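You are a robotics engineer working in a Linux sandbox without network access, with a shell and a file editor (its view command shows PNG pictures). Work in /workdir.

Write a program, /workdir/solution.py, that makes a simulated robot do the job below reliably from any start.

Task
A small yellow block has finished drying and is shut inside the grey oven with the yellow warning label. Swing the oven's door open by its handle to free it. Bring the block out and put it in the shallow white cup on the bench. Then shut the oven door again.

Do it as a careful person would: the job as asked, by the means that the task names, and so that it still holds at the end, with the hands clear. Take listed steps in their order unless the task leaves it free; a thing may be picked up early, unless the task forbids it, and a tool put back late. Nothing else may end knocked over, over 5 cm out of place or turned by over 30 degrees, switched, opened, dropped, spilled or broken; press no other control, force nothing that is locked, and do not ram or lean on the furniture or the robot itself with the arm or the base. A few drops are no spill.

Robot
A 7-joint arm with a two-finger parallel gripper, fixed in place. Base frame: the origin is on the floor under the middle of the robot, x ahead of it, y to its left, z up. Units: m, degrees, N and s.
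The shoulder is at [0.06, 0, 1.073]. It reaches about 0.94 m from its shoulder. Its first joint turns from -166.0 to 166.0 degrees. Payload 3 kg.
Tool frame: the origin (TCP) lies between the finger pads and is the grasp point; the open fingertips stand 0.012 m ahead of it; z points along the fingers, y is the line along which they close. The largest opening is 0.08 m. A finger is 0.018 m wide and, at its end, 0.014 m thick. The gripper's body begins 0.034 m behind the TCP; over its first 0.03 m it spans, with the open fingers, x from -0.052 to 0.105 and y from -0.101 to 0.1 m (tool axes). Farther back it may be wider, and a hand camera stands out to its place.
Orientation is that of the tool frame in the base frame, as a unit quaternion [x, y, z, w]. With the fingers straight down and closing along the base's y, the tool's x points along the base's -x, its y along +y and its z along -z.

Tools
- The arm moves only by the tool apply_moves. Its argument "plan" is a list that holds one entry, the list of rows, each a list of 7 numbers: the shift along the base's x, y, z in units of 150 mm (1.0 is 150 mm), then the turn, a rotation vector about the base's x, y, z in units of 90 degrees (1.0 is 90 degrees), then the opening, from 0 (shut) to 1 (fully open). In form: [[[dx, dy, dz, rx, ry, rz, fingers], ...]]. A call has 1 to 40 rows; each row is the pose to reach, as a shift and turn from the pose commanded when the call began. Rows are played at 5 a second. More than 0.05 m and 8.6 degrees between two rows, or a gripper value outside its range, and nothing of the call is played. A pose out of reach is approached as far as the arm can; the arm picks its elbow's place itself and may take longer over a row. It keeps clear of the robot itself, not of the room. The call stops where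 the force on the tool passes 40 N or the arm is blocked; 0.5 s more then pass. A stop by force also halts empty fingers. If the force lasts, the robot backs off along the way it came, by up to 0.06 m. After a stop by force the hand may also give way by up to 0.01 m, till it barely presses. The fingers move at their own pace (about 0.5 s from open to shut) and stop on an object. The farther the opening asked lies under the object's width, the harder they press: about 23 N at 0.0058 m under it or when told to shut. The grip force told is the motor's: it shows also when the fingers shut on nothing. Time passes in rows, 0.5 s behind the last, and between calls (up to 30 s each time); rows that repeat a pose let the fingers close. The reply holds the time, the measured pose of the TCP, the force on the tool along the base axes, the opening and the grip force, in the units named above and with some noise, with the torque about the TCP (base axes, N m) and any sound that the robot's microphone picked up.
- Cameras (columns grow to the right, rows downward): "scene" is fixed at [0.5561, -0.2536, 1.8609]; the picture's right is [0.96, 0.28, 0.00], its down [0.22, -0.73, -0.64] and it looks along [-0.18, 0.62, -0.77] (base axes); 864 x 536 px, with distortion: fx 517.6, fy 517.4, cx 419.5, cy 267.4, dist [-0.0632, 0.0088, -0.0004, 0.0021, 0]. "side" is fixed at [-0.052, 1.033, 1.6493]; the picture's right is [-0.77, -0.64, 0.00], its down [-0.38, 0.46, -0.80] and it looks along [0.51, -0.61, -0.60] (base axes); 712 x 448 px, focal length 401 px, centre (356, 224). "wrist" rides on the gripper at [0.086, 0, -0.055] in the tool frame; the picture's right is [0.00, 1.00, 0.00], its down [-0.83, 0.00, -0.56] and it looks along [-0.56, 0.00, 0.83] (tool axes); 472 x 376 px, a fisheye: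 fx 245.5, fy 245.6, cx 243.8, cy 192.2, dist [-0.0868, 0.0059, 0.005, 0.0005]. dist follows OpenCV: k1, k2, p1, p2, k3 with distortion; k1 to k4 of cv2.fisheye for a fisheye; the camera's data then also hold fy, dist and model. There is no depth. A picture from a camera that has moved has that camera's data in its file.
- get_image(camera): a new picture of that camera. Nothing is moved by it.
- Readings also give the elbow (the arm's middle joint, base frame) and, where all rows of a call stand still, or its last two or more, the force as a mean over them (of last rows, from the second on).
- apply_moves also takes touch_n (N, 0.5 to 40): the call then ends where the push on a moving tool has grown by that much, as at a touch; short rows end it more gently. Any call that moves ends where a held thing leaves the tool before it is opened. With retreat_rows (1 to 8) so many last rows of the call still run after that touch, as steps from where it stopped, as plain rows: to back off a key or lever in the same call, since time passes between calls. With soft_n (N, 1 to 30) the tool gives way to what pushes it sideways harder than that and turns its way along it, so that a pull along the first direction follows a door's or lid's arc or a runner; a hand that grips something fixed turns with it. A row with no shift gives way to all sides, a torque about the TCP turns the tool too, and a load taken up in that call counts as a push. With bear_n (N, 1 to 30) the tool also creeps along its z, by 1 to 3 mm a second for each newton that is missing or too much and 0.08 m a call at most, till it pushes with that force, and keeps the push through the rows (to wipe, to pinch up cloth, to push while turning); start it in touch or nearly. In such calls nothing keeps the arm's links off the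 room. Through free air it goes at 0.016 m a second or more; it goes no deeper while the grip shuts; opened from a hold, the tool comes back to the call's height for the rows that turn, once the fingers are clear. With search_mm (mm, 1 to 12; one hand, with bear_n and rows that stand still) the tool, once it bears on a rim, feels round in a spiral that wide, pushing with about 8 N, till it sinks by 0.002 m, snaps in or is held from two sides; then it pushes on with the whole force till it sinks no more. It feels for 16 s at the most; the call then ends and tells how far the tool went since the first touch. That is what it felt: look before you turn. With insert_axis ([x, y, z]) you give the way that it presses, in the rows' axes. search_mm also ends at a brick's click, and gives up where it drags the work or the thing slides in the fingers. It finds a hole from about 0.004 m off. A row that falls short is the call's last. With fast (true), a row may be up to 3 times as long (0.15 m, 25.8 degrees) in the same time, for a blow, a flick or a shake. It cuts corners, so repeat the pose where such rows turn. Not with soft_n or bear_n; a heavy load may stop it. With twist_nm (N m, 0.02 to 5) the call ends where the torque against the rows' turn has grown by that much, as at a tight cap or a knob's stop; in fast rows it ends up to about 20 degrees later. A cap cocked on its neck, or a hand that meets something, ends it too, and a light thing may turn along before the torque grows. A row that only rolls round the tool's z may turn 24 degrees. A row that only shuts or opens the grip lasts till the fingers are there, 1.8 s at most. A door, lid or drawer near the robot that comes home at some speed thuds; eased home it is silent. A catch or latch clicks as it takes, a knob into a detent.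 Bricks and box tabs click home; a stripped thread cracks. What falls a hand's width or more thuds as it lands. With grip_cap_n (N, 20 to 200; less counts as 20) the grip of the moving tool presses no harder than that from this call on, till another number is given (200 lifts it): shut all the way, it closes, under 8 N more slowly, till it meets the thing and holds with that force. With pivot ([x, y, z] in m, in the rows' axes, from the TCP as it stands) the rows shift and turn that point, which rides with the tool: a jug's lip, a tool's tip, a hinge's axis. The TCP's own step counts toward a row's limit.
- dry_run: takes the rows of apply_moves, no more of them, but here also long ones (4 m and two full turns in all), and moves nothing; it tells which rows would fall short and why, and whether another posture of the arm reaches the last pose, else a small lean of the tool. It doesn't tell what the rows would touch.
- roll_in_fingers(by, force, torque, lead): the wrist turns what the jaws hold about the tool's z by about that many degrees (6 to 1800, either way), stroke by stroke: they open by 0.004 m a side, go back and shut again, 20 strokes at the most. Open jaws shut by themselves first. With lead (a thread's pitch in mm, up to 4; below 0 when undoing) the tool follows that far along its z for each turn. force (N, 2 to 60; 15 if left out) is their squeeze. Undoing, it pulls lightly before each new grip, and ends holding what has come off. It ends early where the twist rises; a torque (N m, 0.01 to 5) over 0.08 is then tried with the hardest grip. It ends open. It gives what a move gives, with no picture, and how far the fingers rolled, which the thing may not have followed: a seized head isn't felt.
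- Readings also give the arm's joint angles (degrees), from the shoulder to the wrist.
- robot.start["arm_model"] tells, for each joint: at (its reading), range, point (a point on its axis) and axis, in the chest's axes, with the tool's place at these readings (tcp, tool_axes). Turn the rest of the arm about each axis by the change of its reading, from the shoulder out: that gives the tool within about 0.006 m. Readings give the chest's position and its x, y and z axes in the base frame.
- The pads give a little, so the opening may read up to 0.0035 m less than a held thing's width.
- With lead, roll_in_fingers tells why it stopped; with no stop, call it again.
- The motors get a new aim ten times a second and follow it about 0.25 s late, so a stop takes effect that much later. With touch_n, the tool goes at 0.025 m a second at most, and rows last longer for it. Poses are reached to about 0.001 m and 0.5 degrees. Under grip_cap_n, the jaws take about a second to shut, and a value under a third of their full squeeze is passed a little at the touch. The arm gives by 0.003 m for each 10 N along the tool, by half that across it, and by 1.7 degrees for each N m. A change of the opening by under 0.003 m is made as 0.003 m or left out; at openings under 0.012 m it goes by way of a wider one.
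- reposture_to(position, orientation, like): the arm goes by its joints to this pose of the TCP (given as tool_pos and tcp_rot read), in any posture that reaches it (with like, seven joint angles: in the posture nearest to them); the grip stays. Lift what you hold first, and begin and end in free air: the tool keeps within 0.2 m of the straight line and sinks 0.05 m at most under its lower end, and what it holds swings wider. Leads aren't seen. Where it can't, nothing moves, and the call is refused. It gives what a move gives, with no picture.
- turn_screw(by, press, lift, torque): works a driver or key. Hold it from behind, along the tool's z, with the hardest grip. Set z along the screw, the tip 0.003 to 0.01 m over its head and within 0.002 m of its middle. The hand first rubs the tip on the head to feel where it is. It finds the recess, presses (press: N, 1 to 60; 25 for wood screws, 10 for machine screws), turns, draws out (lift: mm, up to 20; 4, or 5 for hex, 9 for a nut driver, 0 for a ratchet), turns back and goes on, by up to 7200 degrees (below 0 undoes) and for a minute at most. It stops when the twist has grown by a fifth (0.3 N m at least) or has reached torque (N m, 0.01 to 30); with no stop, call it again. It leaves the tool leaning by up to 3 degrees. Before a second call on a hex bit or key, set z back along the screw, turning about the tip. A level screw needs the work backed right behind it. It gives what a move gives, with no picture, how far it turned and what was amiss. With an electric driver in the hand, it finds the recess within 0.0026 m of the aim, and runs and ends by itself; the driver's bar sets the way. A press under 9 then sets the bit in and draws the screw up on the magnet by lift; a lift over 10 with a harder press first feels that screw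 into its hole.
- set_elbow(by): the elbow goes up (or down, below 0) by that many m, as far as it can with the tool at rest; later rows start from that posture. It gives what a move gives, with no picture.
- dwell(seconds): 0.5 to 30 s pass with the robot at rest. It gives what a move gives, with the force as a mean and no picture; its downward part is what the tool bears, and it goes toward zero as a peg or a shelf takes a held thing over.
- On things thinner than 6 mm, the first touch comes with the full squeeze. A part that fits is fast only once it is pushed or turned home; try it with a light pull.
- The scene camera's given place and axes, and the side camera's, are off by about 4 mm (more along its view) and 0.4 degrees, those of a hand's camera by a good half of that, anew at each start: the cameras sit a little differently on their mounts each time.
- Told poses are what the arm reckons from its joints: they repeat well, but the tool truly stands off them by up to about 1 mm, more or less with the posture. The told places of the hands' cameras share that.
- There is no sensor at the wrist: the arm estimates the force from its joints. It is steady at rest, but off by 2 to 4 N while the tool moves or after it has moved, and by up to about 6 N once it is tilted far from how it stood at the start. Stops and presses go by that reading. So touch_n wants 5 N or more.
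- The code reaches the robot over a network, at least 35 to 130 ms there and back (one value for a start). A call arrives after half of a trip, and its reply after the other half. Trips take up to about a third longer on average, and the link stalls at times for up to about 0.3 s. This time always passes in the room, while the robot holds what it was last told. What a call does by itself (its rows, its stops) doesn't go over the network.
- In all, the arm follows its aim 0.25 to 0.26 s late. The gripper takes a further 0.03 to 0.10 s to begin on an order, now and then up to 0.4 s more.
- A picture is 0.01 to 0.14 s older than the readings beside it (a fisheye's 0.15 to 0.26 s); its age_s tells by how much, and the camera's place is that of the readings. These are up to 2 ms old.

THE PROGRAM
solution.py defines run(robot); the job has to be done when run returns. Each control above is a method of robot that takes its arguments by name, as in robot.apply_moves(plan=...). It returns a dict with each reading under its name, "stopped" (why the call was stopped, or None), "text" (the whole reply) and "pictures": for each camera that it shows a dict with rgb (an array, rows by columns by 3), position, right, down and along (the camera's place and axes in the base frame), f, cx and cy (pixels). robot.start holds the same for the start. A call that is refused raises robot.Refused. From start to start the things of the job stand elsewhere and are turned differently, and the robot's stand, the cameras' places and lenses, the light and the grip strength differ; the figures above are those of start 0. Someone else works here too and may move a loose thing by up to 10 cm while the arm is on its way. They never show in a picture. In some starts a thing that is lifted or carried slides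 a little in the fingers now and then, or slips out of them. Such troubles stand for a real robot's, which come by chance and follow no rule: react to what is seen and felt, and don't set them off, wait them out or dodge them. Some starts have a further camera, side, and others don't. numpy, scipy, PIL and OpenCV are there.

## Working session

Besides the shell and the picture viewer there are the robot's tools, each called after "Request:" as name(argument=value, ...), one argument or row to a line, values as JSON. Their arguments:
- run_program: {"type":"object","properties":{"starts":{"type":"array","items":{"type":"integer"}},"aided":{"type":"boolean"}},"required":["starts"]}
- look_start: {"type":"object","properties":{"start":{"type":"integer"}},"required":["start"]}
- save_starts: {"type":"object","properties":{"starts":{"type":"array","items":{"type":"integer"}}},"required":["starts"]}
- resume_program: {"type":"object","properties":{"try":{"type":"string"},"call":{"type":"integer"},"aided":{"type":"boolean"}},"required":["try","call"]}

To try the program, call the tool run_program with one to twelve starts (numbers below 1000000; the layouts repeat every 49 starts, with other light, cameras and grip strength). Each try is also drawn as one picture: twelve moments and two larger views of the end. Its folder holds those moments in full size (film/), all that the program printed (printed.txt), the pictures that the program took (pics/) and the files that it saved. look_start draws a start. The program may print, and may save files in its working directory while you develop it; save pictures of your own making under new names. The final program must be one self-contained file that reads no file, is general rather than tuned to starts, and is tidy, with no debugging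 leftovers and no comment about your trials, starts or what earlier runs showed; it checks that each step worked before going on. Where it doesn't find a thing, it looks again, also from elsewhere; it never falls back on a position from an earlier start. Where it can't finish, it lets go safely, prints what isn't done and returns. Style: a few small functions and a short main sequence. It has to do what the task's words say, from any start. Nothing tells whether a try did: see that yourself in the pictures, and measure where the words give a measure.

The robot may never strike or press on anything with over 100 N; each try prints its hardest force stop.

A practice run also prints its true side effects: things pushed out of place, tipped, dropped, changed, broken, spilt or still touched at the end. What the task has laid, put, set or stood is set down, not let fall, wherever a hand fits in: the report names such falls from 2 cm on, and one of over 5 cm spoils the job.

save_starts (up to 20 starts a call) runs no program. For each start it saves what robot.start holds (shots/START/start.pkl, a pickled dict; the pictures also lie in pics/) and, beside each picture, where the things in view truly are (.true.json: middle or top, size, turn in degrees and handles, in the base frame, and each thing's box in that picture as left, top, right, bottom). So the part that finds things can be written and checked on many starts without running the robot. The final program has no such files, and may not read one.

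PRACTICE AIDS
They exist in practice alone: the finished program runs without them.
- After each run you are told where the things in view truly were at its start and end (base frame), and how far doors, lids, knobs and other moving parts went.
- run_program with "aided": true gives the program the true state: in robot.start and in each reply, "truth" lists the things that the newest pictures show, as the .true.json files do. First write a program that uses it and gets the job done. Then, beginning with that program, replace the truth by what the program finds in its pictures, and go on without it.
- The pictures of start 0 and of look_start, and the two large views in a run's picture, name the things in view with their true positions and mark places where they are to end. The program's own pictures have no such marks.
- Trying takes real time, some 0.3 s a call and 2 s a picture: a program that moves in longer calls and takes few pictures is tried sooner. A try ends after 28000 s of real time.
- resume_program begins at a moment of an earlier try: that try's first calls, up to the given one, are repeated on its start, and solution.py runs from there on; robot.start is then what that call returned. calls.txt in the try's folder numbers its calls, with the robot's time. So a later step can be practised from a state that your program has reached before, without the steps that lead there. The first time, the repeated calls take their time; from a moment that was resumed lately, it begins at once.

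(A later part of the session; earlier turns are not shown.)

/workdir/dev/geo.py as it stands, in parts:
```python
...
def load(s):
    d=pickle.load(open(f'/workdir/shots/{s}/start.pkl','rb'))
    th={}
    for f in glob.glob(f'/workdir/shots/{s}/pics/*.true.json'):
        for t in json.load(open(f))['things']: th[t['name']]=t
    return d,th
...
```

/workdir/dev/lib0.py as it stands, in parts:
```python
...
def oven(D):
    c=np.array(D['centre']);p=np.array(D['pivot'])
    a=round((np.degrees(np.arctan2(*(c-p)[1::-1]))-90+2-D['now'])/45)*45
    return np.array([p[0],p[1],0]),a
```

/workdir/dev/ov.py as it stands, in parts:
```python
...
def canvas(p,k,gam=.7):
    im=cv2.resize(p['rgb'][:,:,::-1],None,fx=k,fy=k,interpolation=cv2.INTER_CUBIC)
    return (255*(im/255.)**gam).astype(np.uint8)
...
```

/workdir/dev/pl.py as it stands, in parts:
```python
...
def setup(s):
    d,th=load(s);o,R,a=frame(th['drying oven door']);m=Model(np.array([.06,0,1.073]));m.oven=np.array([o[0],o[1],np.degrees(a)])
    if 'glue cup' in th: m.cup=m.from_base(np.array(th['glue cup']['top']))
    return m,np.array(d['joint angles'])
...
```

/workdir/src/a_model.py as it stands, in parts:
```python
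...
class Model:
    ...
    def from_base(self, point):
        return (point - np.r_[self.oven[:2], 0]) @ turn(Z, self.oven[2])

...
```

Request:
run_program(
  starts=[28,29,30,31,32,33,34,35,36,37,38,39],
  aided=true,
)

```text
start 28: the program ran to its end; ended at 54 s after 34 calls; force stops 0; side effects: none; picture: runs/011_start28/film.png
truly, at the start (base frame, m): drying oven door middle [0.506, 0.722, 1.073], turned to 0.0 degrees (shut 0.0, open 110.0); glue cup top [0.218, 0.771, 0.804], turned -55.0 degrees
truly, at the end (base frame, m): drying oven door middle [0.525, 0.397, 1.073], turned to 100.0 degrees (shut 0.0, open 110.0); glue block middle [0.611, 0.697, 1.032], turned 7.0 degrees; glue cup top [0.218, 0.771, 0.804], turned -55.0 degrees; drying oven power switch middle [0.405, 0.829, 0.864], turned to -12.0 degrees (shut -12.0, open 12.0); glue cup middle [0.218, 0.771, 0.823], turned -55.0 degrees
truly, parts that move: drying oven door turns from 0 (shut) to 110 (open) degrees: 0 at the start, 0 to 100.1 on the way, 100 at the end; drying oven power switch turns from -12 (shut) to 12 (open) degrees: -12 at the start, -12 to -12 on the way, -12 at the end; small made-up carton front flap turns from 0 (shut) to 150 (open) degrees: 100 at the start, 100 to 100 on the way, 100 at the end; sample balance side door slides from 0 (shut) to 108 (open) mm: 0 at the start, 0 to 0 on the way, 0 at the end; sample balance tare button slides from 0 (shut) to 2 (open) mm: -0 at the start, -0 to -0 on the way, -0 at the end

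start 29: the program ran to its end; ended at 52 s after 33 calls; force stops 0; side effects: none; picture: runs/011_start29/film.png
truly, at the start (base frame, m): drying oven door middle [0.651, -0.506, 1.073], turned to 0.0 degrees (shut 0.0, open 110.0); glue cup top [0.85, -0.243, 0.804], turned 39.0 degrees
truly, at the end (base frame, m): drying oven door middle [0.326, -0.525, 1.073], turned to 100.1 degrees (shut 0.0, open 110.0); glue block middle [0.694, -0.74, 1.032], turned -151.0 degrees; glue cup top [0.85, -0.243, 0.804], turned 39.0 degrees; drying oven power switch middle [0.758, -0.405, 0.864], turned to -12.0 degrees (shut -12.0, open 12.0)
truly, parts that move: drying oven door turns from 0 (shut) to 110 (open) degrees: 0 at the start, 0 to 100.1 on the way, 100.1 at the end; small made-up carton front flap turns from 0 (shut) to 150 (open) degrees: 100 at the start, 100 to 100 on the way, 100 at the end; drying oven power switch turns from -12 (shut) to 12 (open) degrees: -12 at the start, -12 to -12 on the way, -12 at the end; sample balance side door slides from 0 (shut) to 108 (open) mm: 0 at the start, 0 to 0 on the way, 0 at the end; sample balance tare button slides from 0 (shut) to 2 (open) mm: -0 at the start, -0 to -0 on the way, -0 at the end

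start 30: the program ran to its end; ended at 59 s after 36 calls; force stops 0; side effects: none; picture: runs/011_start30/film.png
truly, at the start (base frame, m): drying oven door middle [0.248, 0.619, 1.073], turned to 0.0 degrees (shut 0.0, open 110.0)
truly, at the end (base frame, m): drying oven door middle [0.448, 0.4, 1.073], turned to 88.5 degrees (shut 0.0, open 110.0); glue block middle [0.323, 0.674, 1.032], turned 118.0 degrees; glue cup top [-0.003, 0.532, 0.804], turned 115.0 degrees; drying oven power switch middle [0.1, 0.623, 0.864], turned to -12.0 degrees (shut -12.0, open 12.0); glue cup middle [-0.003, 0.532, 0.823], turned 115.0 degrees
truly, parts that move: drying oven door turns from 0 (shut) to 110 (open) degrees: 0 at the start, 0 to 88.6 on the way, 88.5 at the end; drying oven power switch turns from -12 (shut) to 12 (open) degrees: -12 at the start, -12 to -12 on the way, -12 at the end; sample balance side door slides from 0 (shut) to 108 (open) mm: 0 at the start, 0 to 0 on the way, 0 at the end; sample balance tare button slides from 0 (shut) to 2 (open) mm: -0 at the start, -0 to -0 on the way, -0 at the end

start 31: the program ran to its end; ended at 53 s after 34 calls; force stops 0; side effects: none; picture: runs/011_start31/film.png
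truly, at the start (base frame, m): drying oven door middle [0.769, 0.152, 1.073], turned to 0.0 degrees (shut 0.0, open 110.0); glue cup top [0.668, 0.276, 0.804], turned 145.0 degrees
truly, at the end (base frame, m): drying oven door middle [0.552, -0.091, 1.073], turned to 100.1 degrees (shut 0.0, open 110.0); glue block middle [0.94, 0.086, 1.032], turned 71.0 degrees; glue cup top [0.668, 0.276, 0.804], turned 145.0 degrees; drying oven power switch middle [0.773, 0.3, 0.864], turned to -12.0 degrees (shut -12.0, open 12.0); glue cup middle [0.668, 0.276, 0.823], turned 145.0 degrees
truly, parts that move: drying oven door turns from 0 (shut) to 110 (open) degrees: 0 at the start, 0 to 100.1 on the way, 100.1 at the end; drying oven power switch turns from -12 (shut) to 12 (open) degrees: -12 at the start, -12 to -12 on the way, -12 at the end; sample balance side door slides from 0 (shut) to 108 (open) mm: 0 at the start, 0 to 0 on the way, 0 at the end; sample balance tare button slides from 0 (shut) to 2 (open) mm: -0 at the start, -0 to -0 on the way, -0 at the end

start 32: the program ran to its end; ended at 58 s after 35 calls; force stops 0; side effects: none; picture: runs/011_start32/film.png
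truly, at the start (base frame, m): drying oven door middle [0.819, 0.152, 1.073], turned to 0.0 degrees (shut 0.0, open 110.0); glue cup top [0.715, 0.455, 0.804], turned -91.0 degrees
truly, at the end (base frame, m): drying oven door middle [0.602, -0.09, 1.073], turned to 99.9 degrees (shut 0.0, open 110.0); glue block middle [1.076, 0.262, 1.032], turned 23.0 degrees; glue cup top [0.715, 0.455, 0.804], turned -91.0 degrees; drying oven power switch middle [0.823, 0.3, 0.864], turned to -12.0 degrees (shut -12.0, open 12.0)
truly, parts that move: drying oven door turns from 0 (shut) to 110 (open) degrees: 0 at the start, 0 to 99.9 on the way, 99.9 at the end; drying oven power switch turns from -12 (shut) to 12 (open) degrees: -12 at the start, -12 to -12 on the way, -12 at the end; sample balance side door slides from 0 (shut) to 108 (open) mm: 0 at the start, 0 to 0 on the way, 0 at the end; sample balance tare button slides from 0 (shut) to 2 (open) mm: -0 at the start, -0 to -0 on the way, -0 at the end

start 33: the program ran to its end; ended at 54 s after 33 calls; force stops 0; side effects: none; picture: runs/011_start33/film.png
truly, at the start (base frame, m): drying oven door middle [0.769, 0.152, 1.073], turned to 0.0 degrees (shut 0.0, open 110.0); glue cup top [0.628, 0.541, 0.804], turned -70.0 degrees
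truly, at the end (base frame, m): drying oven door middle [0.552, -0.09, 1.073], turned to 99.9 degrees (shut 0.0, open 110.0); glue block middle [0.888, 0.255, 1.032], turned 32.0 degrees; glue cup top [0.628, 0.541, 0.804], turned -70.0 degrees; drying oven power switch middle [0.773, 0.3, 0.864], turned to -12.0 degrees (shut -12.0, open 12.0)
truly, parts that move: drying oven door turns from 0 (shut) to 110 (open) degrees: 0 at the start, 0 to 99.9 on the way, 99.9 at the end; drying oven power switch turns from -12 (shut) to 12 (open) degrees: -12 at the start, -12 to -12 on the way, -12 at the end; sample balance side door slides from 0 (shut) to 108 (open) mm: 0 at the start, 0 to 0 on the way, 0 at the end; sample balance tare button slides from 0 (shut) to 2 (open) mm: -0 at the start, -0 to -0 on the way, -0 at the end

start 34: the program ran to its end; ended at 54 s after 33 calls; force stops 0; side effects: none; picture: runs/011_start34/film.png
truly, at the start (base frame, m): drying oven door middle [0.348, 0.519, 1.073], turned to 0.0 degrees (shut 0.0, open 110.0); glue cup top [0.016, 0.591, 0.804], turned 129.0 degrees
truly, at the end (base frame, m): drying oven door middle [0.522, 0.303, 1.073], turned to 81.4 degrees (shut 0.0, open 110.0); glue block middle [0.368, 0.745, 1.032], turned -58.0 degrees; glue cup top [0.016, 0.591, 0.804], turned 129.0 degrees; drying oven power switch middle [0.2, 0.523, 0.864], turned to -12.0 degrees (shut -12.0, open 12.0)
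truly, parts that move: drying oven door turns from 0 (shut) to 110 (open) degrees: 0 at the start, 0 to 81.4 on the way, 81.4 at the end; drying oven power switch turns from -12 (shut) to 12 (open) degrees: -12 at the start, -12 to -12 on the way, -12 at the end; small made-up carton front flap turns from 0 (shut) to 150 (open) degrees: 100 at the start, 100 to 100 on the way, 100 at the end; sample balance side door slides from 0 (shut) to 108 (open) mm: 0 at the start, 0 to 0 on the way, 0 at the end; sample balance tare button slides from 0 (shut) to 2 (open) mm: -0 at the start, -0 to -0 on the way, -0 at the end

start 35: the program ran to its end; ended at 58 s after 33 calls; force stops 0; side effects: none; picture: runs/011_start35/film.png
truly, at the start (base frame, m): drying oven door middle [0.398, 0.668, 1.073], turned to 0.0 degrees (shut 0.0, open 110.0); glue cup top [0.111, 0.65, 0.804], turned 85.0 degrees
truly, at the end (base frame, m): drying oven door middle [0.567, 0.454, 1.073], turned to 80.1 degrees (shut 0.0, open 110.0); glue block middle [0.248, 0.75, 1.032], turned -39.0 degrees; glue cup top [0.111, 0.65, 0.804], turned 85.0 degrees; drying oven power switch middle [0.25, 0.673, 0.864], turned to -12.0 degrees (shut -12.0, open 12.0)
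truly, parts that move: drying oven door turns from 0 (shut) to 110 (open) degrees: 0 at the start, 0 to 80.1 on the way, 80.1 at the end; drying oven power switch turns from -12 (shut) to 12 (open) degrees: -12 at the start, -12 to -12 on the way, -12 at the end; sample balance side door slides from 0 (shut) to 108 (open) mm: 0 at the start, 0 to 0 on the way, 0 at the end; sample balance tare button slides from 0 (shut) to 2 (open) mm: -0 at the start, -0 to -0 on the way, -0 at the end; small made-up carton front flap turns from 0 (shut) to 150 (open) degrees: 100 at the start, 100 to 100 on the way, 100 at the end

start 36: the program ran to its end; ended at 63 s after 38 calls; force stops 0; side effects: none; picture: runs/011_start36/film.png
truly, at the start (base frame, m): drying oven door middle [0.719, 0.252, 1.073], turned to 0.0 degrees (shut 0.0, open 110.0); glue cup top [0.598, 0.451, 0.804], turned 171.0 degrees
truly, at the end (base frame, m): drying oven door middle [0.502, 0.01, 1.073], turned to 100.0 degrees (shut 0.0, open 110.0); glue block middle [0.805, 0.363, 1.032], turned 14.0 degrees; glue cup top [0.598, 0.451, 0.804], turned 171.0 degrees; drying oven power switch middle [0.723, 0.4, 0.864], turned to -12.0 degrees (shut -12.0, open 12.0); glue cup middle [0.598, 0.451, 0.823], turned 171.0 degrees
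truly, parts that move: drying oven door turns from 0 (shut) to 110 (open) degrees: 0 at the start, 0 to 100 on the way, 100 at the end; small made-up carton front flap turns from 0 (shut) to 150 (open) degrees: 100 at the start, 100 to 100 on the way, 100 at the end; drying oven power switch turns from -12 (shut) to 12 (open) degrees: -12 at the start, -12 to -12 on the way, -12 at the end; sample balance side door slides from 0 (shut) to 108 (open) mm: 0 at the start, 0 to 0 on the way, 0 at the end; sample balance tare button slides from 0 (shut) to 2 (open) mm: -0 at the start, -0 to -0 on the way, -0 at the end

start 37: the program ran to its end; ended at 55 s after 33 calls; force stops 0; side effects: none; picture: runs/011_start37/film.png
truly, at the start (base frame, m): drying oven door middle [0.869, 0.102, 1.073], turned to 0.0 degrees (shut 0.0, open 110.0); glue cup top [0.663, 0.422, 0.804], turned 8.0 degrees
truly, at the end (base frame, m): drying oven door middle [0.652, -0.139, 1.073], turned to 99.7 degrees (shut 0.0, open 110.0); glue block middle [1.093, 0.134, 1.032], turned -17.0 degrees; glue cup top [0.663, 0.422, 0.804], turned 8.0 degrees; drying oven power switch middle [0.873, 0.25, 0.864], turned to -12.0 degrees (shut -12.0, open 12.0)
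truly, parts that move: drying oven door turns from 0 (shut) to 110 (open) degrees: 0 at the start, 0 to 99.8 on the way, 99.7 at the end; small made-up carton front flap turns from 0 (shut) to 150 (open) degrees: 100 at the start, 100 to 100 on the way, 100 at the end; drying oven power switch turns from -12 (shut) to 12 (open) degrees: -12 at the start, -12 to -12 on the way, -12 at the end; sample balance side door slides from 0 (shut) to 108 (open) mm: 0 at the start, 0 to 0 on the way, 0 at the end; sample balance tare button slides from 0 (shut) to 2 (open) mm: -0 at the start, -0 to -0 on the way, -0 at the end

start 38: the program ran to its end; ended at 58 s after 34 calls; force stops 0; side effects: none; picture: runs/011_start38/film.png
truly, at the start (base frame, m): drying oven door middle [0.769, 0.102, 1.073], turned to 0.0 degrees (shut 0.0, open 110.0); glue cup top [0.661, 0.366, 0.804], turned -171.0 degrees
truly, at the end (base frame, m): drying oven door middle [0.552, -0.14, 1.073], turned to 100.0 degrees (shut 0.0, open 110.0); glue block middle [0.952, 0.0, 1.032], turned -49.0 degrees; glue cup top [0.661, 0.366, 0.804], turned -171.0 degrees; drying oven power switch middle [0.773, 0.25, 0.864], turned to -12.0 degrees (shut -12.0, open 12.0); glue cup middle [0.661, 0.366, 0.823], turned -171.0 degrees
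truly, parts that move: drying oven door turns from 0 (shut) to 110 (open) degrees: 0 at the start, 0 to 100 on the way, 100 at the end; small made-up carton front flap turns from 0 (shut) to 150 (open) degrees: 100 at the start, 100 to 100 on the way, 100 at the end; drying oven power switch turns from -12 (shut) to 12 (open) degrees: -12 at the start, -12 to -12 on the way, -12 at the end; sample balance side door slides from 0 (shut) to 108 (open) mm: 0 at the start, 0 to 0 on the way, 0 at the end; sample balance tare button slides from 0 (shut) to 2 (open) mm: -0 at the start, -0 to -0 on the way, -0 at the end

start 39: the program ran to its end; ended at 57 s after 36 calls; force stops 0; side effects: none; picture: runs/011_start39/film.png
truly, at the start (base frame, m): drying oven door middle [0.718, -0.148, 1.073], turned to 0.0 degrees (shut 0.0, open 110.0); glue cup top [0.857, 0.136, 0.804], turned 32.0 degrees
truly, at the end (base frame, m): drying oven door middle [0.5, -0.357, 1.073], turned to 90.8 degrees (shut 0.0, open 110.0); glue block middle [0.767, -0.24, 1.032], turned 106.0 degrees; glue cup top [0.857, 0.136, 0.804], turned 32.0 degrees; drying oven power switch middle [0.723, 0.0, 0.864], turned to -12.0 degrees (shut -12.0, open 12.0)
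truly, parts that move: drying oven door turns from 0 (shut) to 110 (open) degrees: 0 at the start, 0 to 90.8 on the way, 90.8 at the end; drying oven power switch turns from -12 (shut) to 12 (open) degrees: -12 at the start, -12 to -12 on the way, -12 at the end; sample balance side door slides from 0 (shut) to 108 (open) mm: 0 at the start, 0 to 0 on the way, 0 at the end; sample balance tare button slides from 0 (shut) to 2 (open) mm: -0 at the start, -0 to -0 on the way, -0 at the end; small made-up carton front flap turns from 0 (shut) to 150 (open) degrees: 100 at the start, 100 to 100 on the way, 100 at the end
```

Request:
run_program(
  starts=[40,41,42,43,44,45,46,47,48,55,54],
  aided=true,
)

```text
start 40: the program ran to its end; ended at 60 s after 37 calls; force stops 0; side effects: none; picture: runs/012_start40/film.png
truly, at the start (base frame, m): drying oven door middle [0.769, -0.198, 1.073], turned to 0.0 degrees (shut 0.0, open 110.0); glue cup top [0.81, 0.118, 0.804], turned -134.0 degrees
truly, at the end (base frame, m): drying oven door middle [0.551, -0.387, 1.073], turned to 85.6 degrees (shut 0.0, open 110.0); glue block middle [0.899, -0.128, 1.032], turned 61.0 degrees; glue cup top [0.81, 0.118, 0.804], turned -134.0 degrees; drying oven power switch middle [0.773, -0.05, 0.864], turned to -12.0 degrees (shut -12.0, open 12.0)
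truly, parts that move: drying oven door turns from 0 (shut) to 110 (open) degrees: 0 at the start, 0 to 85.6 on the way, 85.6 at the end; small made-up carton front flap turns from 0 (shut) to 150 (open) degrees: 100 at the start, 100 to 100 on the way, 100 at the end; drying oven power switch turns from -12 (shut) to 12 (open) degrees: -12 at the start, -12 to -12 on the way, -12 at the end; sample balance side door slides from 0 (shut) to 108 (open) mm: 0 at the start, 0 to 0 on the way, 0 at the end; sample balance tare button slides from 0 (shut) to 2 (open) mm: -0 at the start, -0 to -0 on the way, -0 at the end

start 41: the program ran to its end; ended at 53 s after 34 calls; force stops 0; side effects: none; picture: runs/012_start41/film.png
truly, at the start (base frame, m): drying oven door middle [0.769, 0.152, 1.073], turned to 0.0 degrees (shut 0.0, open 110.0); glue cup top [0.529, 0.335, 0.804], turned -10.0 degrees
truly, at the end (base frame, m): drying oven door middle [0.552, -0.09, 1.073], turned to 99.8 degrees (shut 0.0, open 110.0); glue block middle [0.975, 0.074, 1.032], turned 139.0 degrees; glue cup top [0.529, 0.335, 0.804], turned -10.0 degrees; drying oven power switch middle [0.773, 0.3, 0.864], turned to -12.0 degrees (shut -12.0, open 12.0); glue cup middle [0.529, 0.335, 0.823], turned -10.0 degrees
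truly, parts that move: drying oven door turns from 0 (shut) to 110 (open) degrees: 0 at the start, 0 to 99.9 on the way, 99.8 at the end; drying oven power switch turns from -12 (shut) to 12 (open) degrees: -12 at the start, -12 to -12 on the way, -12 at the end; sample balance side door slides from 0 (shut) to 108 (open) mm: 0 at the start, 0 to 0 on the way, 0 at the end; sample balance tare button slides from 0 (shut) to 2 (open) mm: -0 at the start, -0 to -0 on the way, -0 at the end

start 42: the program ran to its end; ended at 53 s after 36 calls; force stops 0; side effects: none; picture: runs/012_start42/film.png
truly, at the start (base frame, m): drying oven door middle [0.542, 0.262, 1.073], turned to 0.0 degrees (shut 0.0, open 110.0); glue cup top [0.227, 0.366, 0.804], turned 110.0 degrees; drying oven power switch middle [0.44, 0.37, 0.864], turned to -12.0 degrees (shut -12.0, open 12.0); small made-up carton middle [0.727, 0.501, 1.47], turned -45.0 degrees
truly, at the end (base frame, m): drying oven door middle [0.56, -0.062, 1.073], turned to 99.9 degrees (shut 0.0, open 110.0); glue block middle [0.634, 0.315, 1.032], turned 46.0 degrees; glue cup top [0.227, 0.366, 0.804], turned 110.0 degrees; drying oven power switch middle [0.44, 0.37, 0.864], turned to -12.0 degrees (shut -12.0, open 12.0)
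truly, parts that move: drying oven door turns from 0 (shut) to 110 (open) degrees: 0 at the start, 0 to 99.9 on the way, 99.9 at the end; drying oven power switch turns from -12 (shut) to 12 (open) degrees: -12 at the start, -12 to -12 on the way, -12 at the end; sample balance side door slides from 0 (shut) to 108 (open) mm: 0 at the start, 0 to 0 on the way, 0 at the end; sample balance tare button slides from 0 (shut) to 2 (open) mm: -0 at the start, -0 to -0 on the way, -0 at the end

start 43: the program ran to its end; ended at 53 s after 33 calls; force stops 0; side effects: none; picture: runs/012_start43/film.png
truly, at the start (base frame, m): drying oven door middle [0.769, 0.152, 1.073], turned to 0.0 degrees (shut 0.0, open 110.0); glue cup top [0.708, 0.525, 0.804], turned -146.0 degrees
truly, at the end (base frame, m): drying oven door middle [0.552, -0.09, 1.073], turned to 99.9 degrees (shut 0.0, open 110.0); glue block middle [0.912, 0.106, 1.032], turned 135.0 degrees; glue cup top [0.708, 0.525, 0.804], turned -146.0 degrees; drying oven power switch middle [0.773, 0.3, 0.864], turned to -12.0 degrees (shut -12.0, open 12.0)
truly, parts that move: drying oven door turns from 0 (shut) to 110 (open) degrees: 0 at the start, 0 to 99.9 on the way, 99.9 at the end; small made-up carton front flap turns from 0 (shut) to 150 (open) degrees: 100 at the start, 100 to 100 on the way, 100 at the end; drying oven power switch turns from -12 (shut) to 12 (open) degrees: -12 at the start, -12 to -12 on the way, -12 at the end; sample balance side door slides from 0 (shut) to 108 (open) mm: 0 at the start, 0 to 0 on the way, 0 at the end; sample balance tare button slides from 0 (shut) to 2 (open) mm: -0 at the start, -0 to -0 on the way, -0 at the end

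start 44: the program ran to its end; ended at 56 s after 33 calls; force stops 0; side effects: none; picture: runs/012_start44/film.png
truly, at the start (base frame, m): drying oven door middle [0.819, 0.102, 1.073], turned to 0.0 degrees (shut 0.0, open 110.0); glue cup top [0.596, 0.37, 0.804], turned 144.0 degrees
truly, at the end (base frame, m): drying oven door middle [0.602, -0.141, 1.073], turned to 100.1 degrees (shut 0.0, open 110.0); glue block middle [0.958, -0.012, 1.032], turned 98.0 degrees; glue cup top [0.596, 0.37, 0.804], turned 144.0 degrees; drying oven power switch middle [0.823, 0.25, 0.864], turned to -12.0 degrees (shut -12.0, open 12.0)
truly, parts that move: drying oven door turns from 0 (shut) to 110 (open) degrees: 0 at the start, 0 to 100.1 on the way, 100.1 at the end; small made-up carton front flap turns from 0 (shut) to 150 (open) degrees: 100 at the start, 100 to 100 on the way, 100 at the end; drying oven power switch turns from -12 (shut) to 12 (open) degrees: -12 at the start, -12 to -12 on the way, -12 at the end; sample balance side door slides from 0 (shut) to 108 (open) mm: 0 at the start, 0 to 0 on the way, 0 at the end; sample balance tare button slides from 0 (shut) to 2 (open) mm: -0 at the start, -0 to -0 on the way, -0 at the end

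start 45: the program ran to its end; ended at 53 s after 33 calls; force stops 0; side effects: none; picture: runs/012_start45/film.png
truly, at the start (base frame, m): drying oven door middle [0.819, 0.102, 1.073], turned to 0.0 degrees (shut 0.0, open 110.0); glue cup top [0.678, 0.359, 0.804], turned 100.0 degrees
truly, at the end (base frame, m): drying oven door middle [0.602, -0.141, 1.073], turned to 100.0 degrees (shut 0.0, open 110.0); glue block middle [0.96, 0.168, 1.032], turned 85.0 degrees; glue cup top [0.678, 0.359, 0.804], turned 100.0 degrees; drying oven power switch middle [0.823, 0.25, 0.864], turned to -12.0 degrees (shut -12.0, open 12.0); glue cup middle [0.678, 0.359, 0.823], turned 100.0 degrees
truly, parts that move: drying oven door turns from 0 (shut) to 110 (open) degrees: 0 at the start, 0 to 100 on the way, 100 at the end; small made-up carton front flap turns from 0 (shut) to 150 (open) degrees: 100 at the start, 100 to 100 on the way, 100 at the end; drying oven power switch turns from -12 (shut) to 12 (open) degrees: -12 at the start, -12 to -12 on the way, -12 at the end; sample balance side door slides from 0 (shut) to 108 (open) mm: 0 at the start, 0 to 0 on the way, 0 at the end; sample balance tare button slides from 0 (shut) to 2 (open) mm: -0 at the start, -0 to -0 on the way, -0 at the end

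start 46: the program ran to its end; ended at 58 s after 35 calls; force stops 0; side effects: none; picture: runs/012_start46/film.png
truly, at the start (base frame, m): drying oven door middle [0.436, 0.651, 1.073], turned to 0.0 degrees (shut 0.0, open 110.0); glue cup top [0.287, 0.602, 0.804], turned -146.0 degrees
truly, at the end (base frame, m): drying oven door middle [0.454, 0.327, 1.073], turned to 99.8 degrees (shut 0.0, open 110.0); glue block middle [0.459, 0.739, 1.032], turned -24.0 degrees; glue cup top [0.287, 0.602, 0.804], turned -146.0 degrees; drying oven power switch middle [0.334, 0.758, 0.864], turned to -12.0 degrees (shut -12.0, open 12.0); glue cup middle [0.287, 0.602, 0.823], turned -146.0 degrees
truly, parts that move: drying oven door turns from 0 (shut) to 110 (open) degrees: 0 at the start, 0 to 99.9 on the way, 99.8 at the end; small made-up carton front flap turns from 0 (shut) to 150 (open) degrees: 100 at the start, 100 to 100 on the way, 100 at the end; drying oven power switch turns from -12 (shut) to 12 (open) degrees: -12 at the start, -12 to -12 on the way, -12 at the end; sample balance side door slides from 0 (shut) to 108 (open) mm: 0 at the start, 0 to 0 on the way, 0 at the end; sample balance tare button slides from 0 (shut) to 2 (open) mm: -0 at the start, -0 to -0 on the way, -0 at the end

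start 47: the program ran to its end; ended at 54 s after 33 calls; force stops 0; side effects: none; picture: runs/012_start47/film.png
truly, at the start (base frame, m): drying oven door middle [0.819, 0.102, 1.073], turned to 0.0 degrees (shut 0.0, open 110.0); glue cup top [0.596, 0.498, 0.804], turned -58.0 degrees
truly, at the end (base frame, m): drying oven door middle [0.602, -0.139, 1.073], turned to 99.7 degrees (shut 0.0, open 110.0); glue block middle [0.952, -0.012, 1.032], turned 69.0 degrees; glue cup top [0.596, 0.498, 0.804], turned -58.0 degrees; drying oven power switch middle [0.823, 0.25, 0.864], turned to -12.0 degrees (shut -12.0, open 12.0)
truly, parts that move: drying oven door turns from 0 (shut) to 110 (open) degrees: 0 at the start, 0 to 99.7 on the way, 99.7 at the end; small made-up carton front flap turns from 0 (shut) to 150 (open) degrees: 100 at the start, 100 to 100 on the way, 100 at the end; drying oven power switch turns from -12 (shut) to 12 (open) degrees: -12 at the start, -12 to -12 on the way, -12 at the end; sample balance side door slides from 0 (shut) to 108 (open) mm: 0 at the start, 0 to 0 on the way, 0 at the end; sample balance tare button slides from 0 (shut) to 2 (open) mm: -0 at the start, -0 to -0 on the way, -0 at the end

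start 48: the program ran to its end; ended at 56 s after 33 calls; force stops 0; side effects: none; picture: runs/012_start48/film.png
truly, at the start (base frame, m): drying oven door middle [0.769, 0.152, 1.073], turned to 0.0 degrees (shut 0.0, open 110.0); glue cup top [0.581, 0.567, 0.804], turned -151.0 degrees
truly, at the end (base frame, m): drying oven door middle [0.552, -0.09, 1.073], turned to 99.9 degrees (shut 0.0, open 110.0); glue block middle [0.82, -0.006, 1.032], turned -8.0 degrees; glue cup top [0.581, 0.567, 0.804], turned -151.0 degrees; drying oven power switch middle [0.773, 0.3, 0.864], turned to -12.0 degrees (shut -12.0, open 12.0)
truly, parts that move: drying oven door turns from 0 (shut) to 110 (open) degrees: 0 at the start, 0 to 99.9 on the way, 99.9 at the end; small made-up carton front flap turns from 0 (shut) to 150 (open) degrees: 100 at the start, 100 to 100 on the way, 100 at the end; drying oven power switch turns from -12 (shut) to 12 (open) degrees: -12 at the start, -12 to -12 on the way, -12 at the end; sample balance side door slides from 0 (shut) to 108 (open) mm: 0 at the start, 0 to 0 on the way, 0 at the end; sample balance tare button slides from 0 (shut) to 2 (open) mm: -0 at the start, -0 to -0 on the way, -0 at the end

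start 55: the program ran to its end; ended at 60 s after 36 calls; force stops 0; side effects: none; picture: runs/012_start55/film.png
truly, at the start (base frame, m): drying oven door middle [0.33, 0.686, 1.073], turned to 0.0 degrees (shut 0.0, open 110.0); glue cup top [-0.004, 0.751, 0.804], turned 155.0 degrees
truly, at the end (base frame, m): drying oven door middle [0.348, 0.362, 1.073], turned to 100.0 degrees (shut 0.0, open 110.0); glue block middle [0.344, 0.848, 1.032], turned -44.0 degrees; glue cup top [-0.004, 0.751, 0.804], turned 155.0 degrees; drying oven power switch middle [0.228, 0.794, 0.864], turned to -12.0 degrees (shut -12.0, open 12.0)
truly, parts that move: drying oven door turns from 0 (shut) to 110 (open) degrees: 0 at the start, 0 to 100.1 on the way, 100 at the end; drying oven power switch turns from -12 (shut) to 12 (open) degrees: -12 at the start, -12 to -12 on the way, -12 at the end; small made-up carton front flap turns from 0 (shut) to 150 (open) degrees: 100 at the start, 100 to 100 on the way, 100 at the end; sample balance side door slides from 0 (shut) to 108 (open) mm: 0 at the start, 0 to 0 on the way, 0 at the end; sample balance tare button slides from 0 (shut) to 2 (open) mm: -0 at the start, -0 to -0 on the way, -0 at the end

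start 54: the program ran to its end; ended at 53 s after 33 calls; force stops 0; side effects: none; picture: runs/012_start54/film.png
truly, at the start (base frame, m): drying oven door middle [0.869, 0.202, 1.073], turned to 0.0 degrees (shut 0.0, open 110.0); glue cup top [0.648, 0.496, 0.804], turned -154.0 degrees
truly, at the end (base frame, m): drying oven door middle [0.652, -0.041, 1.073], turned to 100.0 degrees (shut 0.0, open 110.0); glue block middle [1.109, 0.13, 1.032], turned -37.0 degrees; glue cup top [0.648, 0.496, 0.804], turned -154.0 degrees; drying oven power switch middle [0.873, 0.35, 0.864], turned to -12.0 degrees (shut -12.0, open 12.0)
truly, parts that move: drying oven door turns from 0 (shut) to 110 (open) degrees: 0 at the start, 0 to 100 on the way, 100 at the end; drying oven power switch turns from -12 (shut) to 12 (open) degrees: -12 at the start, -12 to -12 on the way, -12 at the end; sample balance side door slides from 0 (shut) to 108 (open) mm: 0 at the start, 0 to 0 on the way, 0 at the end; sample balance tare button slides from 0 (shut) to 2 (open) mm: -0 at the start, -0 to -0 on the way, -0 at the end
```

```bash
cd /workdir/dev; cat > r3.py <<'EOF'
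from pl import *
import pickle,glob,re
D={0:(np.array([.076,.304,1.032]),77.)}
for f in sorted(glob.glob('/workdir/runs/*/log.pkl')):
    s=int(re.search(r'start(\d+)',f).group(1));L=pickle.load(open(f,'rb'))
    if len(L[0])!=4: continue
    m,q=setup(s) if s<60 else setup(s%49)
    for n,k,o,t in L:
        b=[t for t in o.get('truth') or [] if t['name']=='glue block']
        if b and s not in D: D[s]=(m.from_base(np.array(b[0]['centre'])),(b[0]['yaw']-m.oven[2]+90)%180-90)
pickle.dump(D,open('blocks.pkl','wb'))
R=[]
for s in D:
    m,q=setup(s);sh=m.from_base(m.shoulder);R.append((np.linalg.norm(D[s][0]-sh),s,sh[:2],m.oven[2],D[s][0][:2],D[s][1],m.cup[:2] if m.cup is not None else None))
for r in sorted(R,key=lambda r:r[0]): print('%.3f'%r[0],*r[1:])
print([s for s in range(49) if s not in D])
EOF
python3 r3.py
```

```text
0.656 42 [-0.519  0.368] 45.0 [0.11  0.185] 1.0 [-0.142  0.508]
0.658 8 [-0.552  0.26 ] 0.0 [0.104 0.294] 30.0 [-0.052  0.491]
0.666 9 [-0.569  0.418] 45.0 [0.086 0.302] -41.0 [-0.067  0.598]
0.670 14 [-0.569  0.418] 45.0 [0.091 0.305] -57.0 [-0.207  0.846]
0.709 21 [-0.569  0.418] 45.0 [0.098 0.183] 29.0 [-0.168  0.596]
0.724 10 [-0.602  0.31 ] 0.0 [0.12  0.275] 45.0 [-0.208  0.414]
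0.725 30 [-0.612  0.4  ] 90.0 [0.062 0.137] 28.0 None
0.748 39 [-0.652  0.36 ] 0.0 [0.055 0.12 ] -74.0 [0.145 0.496]
0.761 48 [-0.702  0.06 ] 0.0 [0.058 0.054] -8.0 [-0.181  0.627]
0.774 35 [-0.662  0.55 ] 90.0 [0.088 0.362] 51.0 [-0.012  0.499]
0.796 17 [-0.702  0.11 ] 0.0 [0.092 0.069] -25.0 [-0.106  0.389]
0.807 34 [-0.512  0.5  ] 90.0 [0.233 0.192] 32.0 [0.079 0.544]
0.827 23 [-0.702  0.01 ] 0.0 [0.079 0.28 ] 59.0 [-0.229  0.673]
0.830 36 [-0.652 -0.04 ] 0.0 [0.093 0.323] 14.0 [-0.114  0.411]
0.834 22 [-0.752  0.06 ] 0.0 [0.048 0.292] 15.0 [-0.192  0.607]
0.841 46 [-0.719  0.018] 45.0 [0.086 0.258] -69.0 [-0.133  0.283]
0.850 40 [-0.702  0.41 ] 0.0 [0.137 0.282] 61.0 [0.048 0.528]
0.851 0 [-0.769  0.218] 45.0 [0.076 0.304] 77.0 [-0.03   0.498]
0.860 43 [-0.702  0.06 ] 0.0 [0.15  0.166] -45.0 [-0.054  0.585]
0.867 33 [-0.702  0.06 ] 0.0 [0.126 0.315] 32.0 [-0.134  0.601]
0.870 7 [-0.72   0.368] 45.0 [0.131 0.19 ] -11.0 [-0.203  0.446]
0.884 18 [-0.702  0.11 ] 0.0 [0.148 0.348] 28.0 [-0.171  0.776]
0.885 31 [-0.702  0.06 ] 0.0 [0.178 0.146] 71.0 [-0.094  0.336]
0.889 28 [-0.82   0.018] 45.0 [0.063 0.121] -38.0 [-0.163  0.451]
0.893 38 [-0.702  0.11 ] 0.0 [0.19 0.11] -49.0 [-0.101  0.476]
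0.893 47 [-0.752  0.11 ] 0.0 [0.14  0.098] 69.0 [-0.216  0.608]
0.893 4 [-0.752  0.06 ] 0.0 [0.14  0.081] -21.0 [-0.19   0.395]
0.895 55 [-0.67  -0.083] 45.0 [0.131 0.316] -89.0 [-0.184  0.494]
0.899 44 [-0.752  0.11 ] 0.0 [0.146 0.098] -82.0 [-0.216  0.48 ]
0.901 16 [-0.769 -0.033] 45.0 [0.053 0.333] 21.0 [-0.104  0.412]
0.902 15 [-0.702  0.06 ] 0.0 [0.199 0.09 ] -50.0 [-0.195  0.506]
0.909 26 [-0.752  0.11 ] 0.0 [0.149 0.224] 23.0 [-0.181  0.792]
0.909 20 [-0.712  0.4  ] 90.0 [0.147 0.105] 58.0 [-0.108  0.411]
0.910 3 [-0.702  0.06 ] 0.0 [0.176 0.294] 25.0 [-0.083  0.539]
0.916 45 [-0.752  0.11 ] 0.0 [0.148 0.278] 85.0 [-0.134  0.469]
0.919 41 [-0.702  0.06 ] 0.0 [0.213 0.134] -41.0 [-0.233  0.395]
0.920 2 [-0.702  0.01 ] 0.0 [0.197 0.199] 56.0 [-0.087  0.462]
0.936 27 [-0.702  0.11 ] 0.0 [0.233 0.111] -75.0 [-0.137  0.553]
0.961 24 [-0.752  0.06 ] 0.0 [0.168 0.335] 24.0 [-0.136  0.472]
0.964 13 [-0.752  0.11 ] 0.0 [0.191 0.307] 81.0 [-0.207  0.554]
0.975 29 [-0.769  0.153] -45.0 [0.202 0.078] 74.0 [-0.039  0.54 ]
0.992 1 [-0.802  0.06 ] 0.0 [0.189 0.061] -85.0 [-0.06  0.51]
1.011 11 [-0.802  0.01 ] 0.0 [0.145 0.361] -89.0 [-0.122  0.435]
1.030 12 [-0.752  0.06 ] 0.0 [0.255 0.274] -8.0 [-0.182  0.574]
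1.042 37 [-0.802  0.11 ] 0.0 [0.231 0.244] -17.0 [-0.199  0.532]
1.050 32 [-0.752  0.06 ] 0.0 [0.264 0.322] 23.0 [-0.097  0.515]
1.058 5 [-0.802  0.01 ] 0.0 [0.247 0.14 ] -37.0 [-0.214  0.506]
1.058 54 [-0.802  0.01 ] 0.0 [0.247 0.14 ] -37.0 [-0.214  0.506]
1.061 19 [-0.802  0.06 ] 0.0 [0.254 0.158] -16.0 [-0.128  0.468]
1.073 25 [-0.802  0.11 ] 0.0 [0.246 0.335] 10.0 [-0.067  0.396]
[6]
```

```bash
cd /workdir/dev; cat > o9.py <<'EOF'
from ov import *
out=[]
for s,cam in ((5,'side'),(55,'scene'),(20,'scene'),(20,'side')):
    d,th=load(s);p=d['pictures'][cam];out.append(cv2.resize(canvas(p,1,.8),(950,594),interpolation=cv2.INTER_CUBIC))
cv2.imwrite('t.png',np.vstack([np.hstack(out[:2]),np.hstack(out[2:])]))
EOF
python3 o9.py
```

```text
(no output)
```

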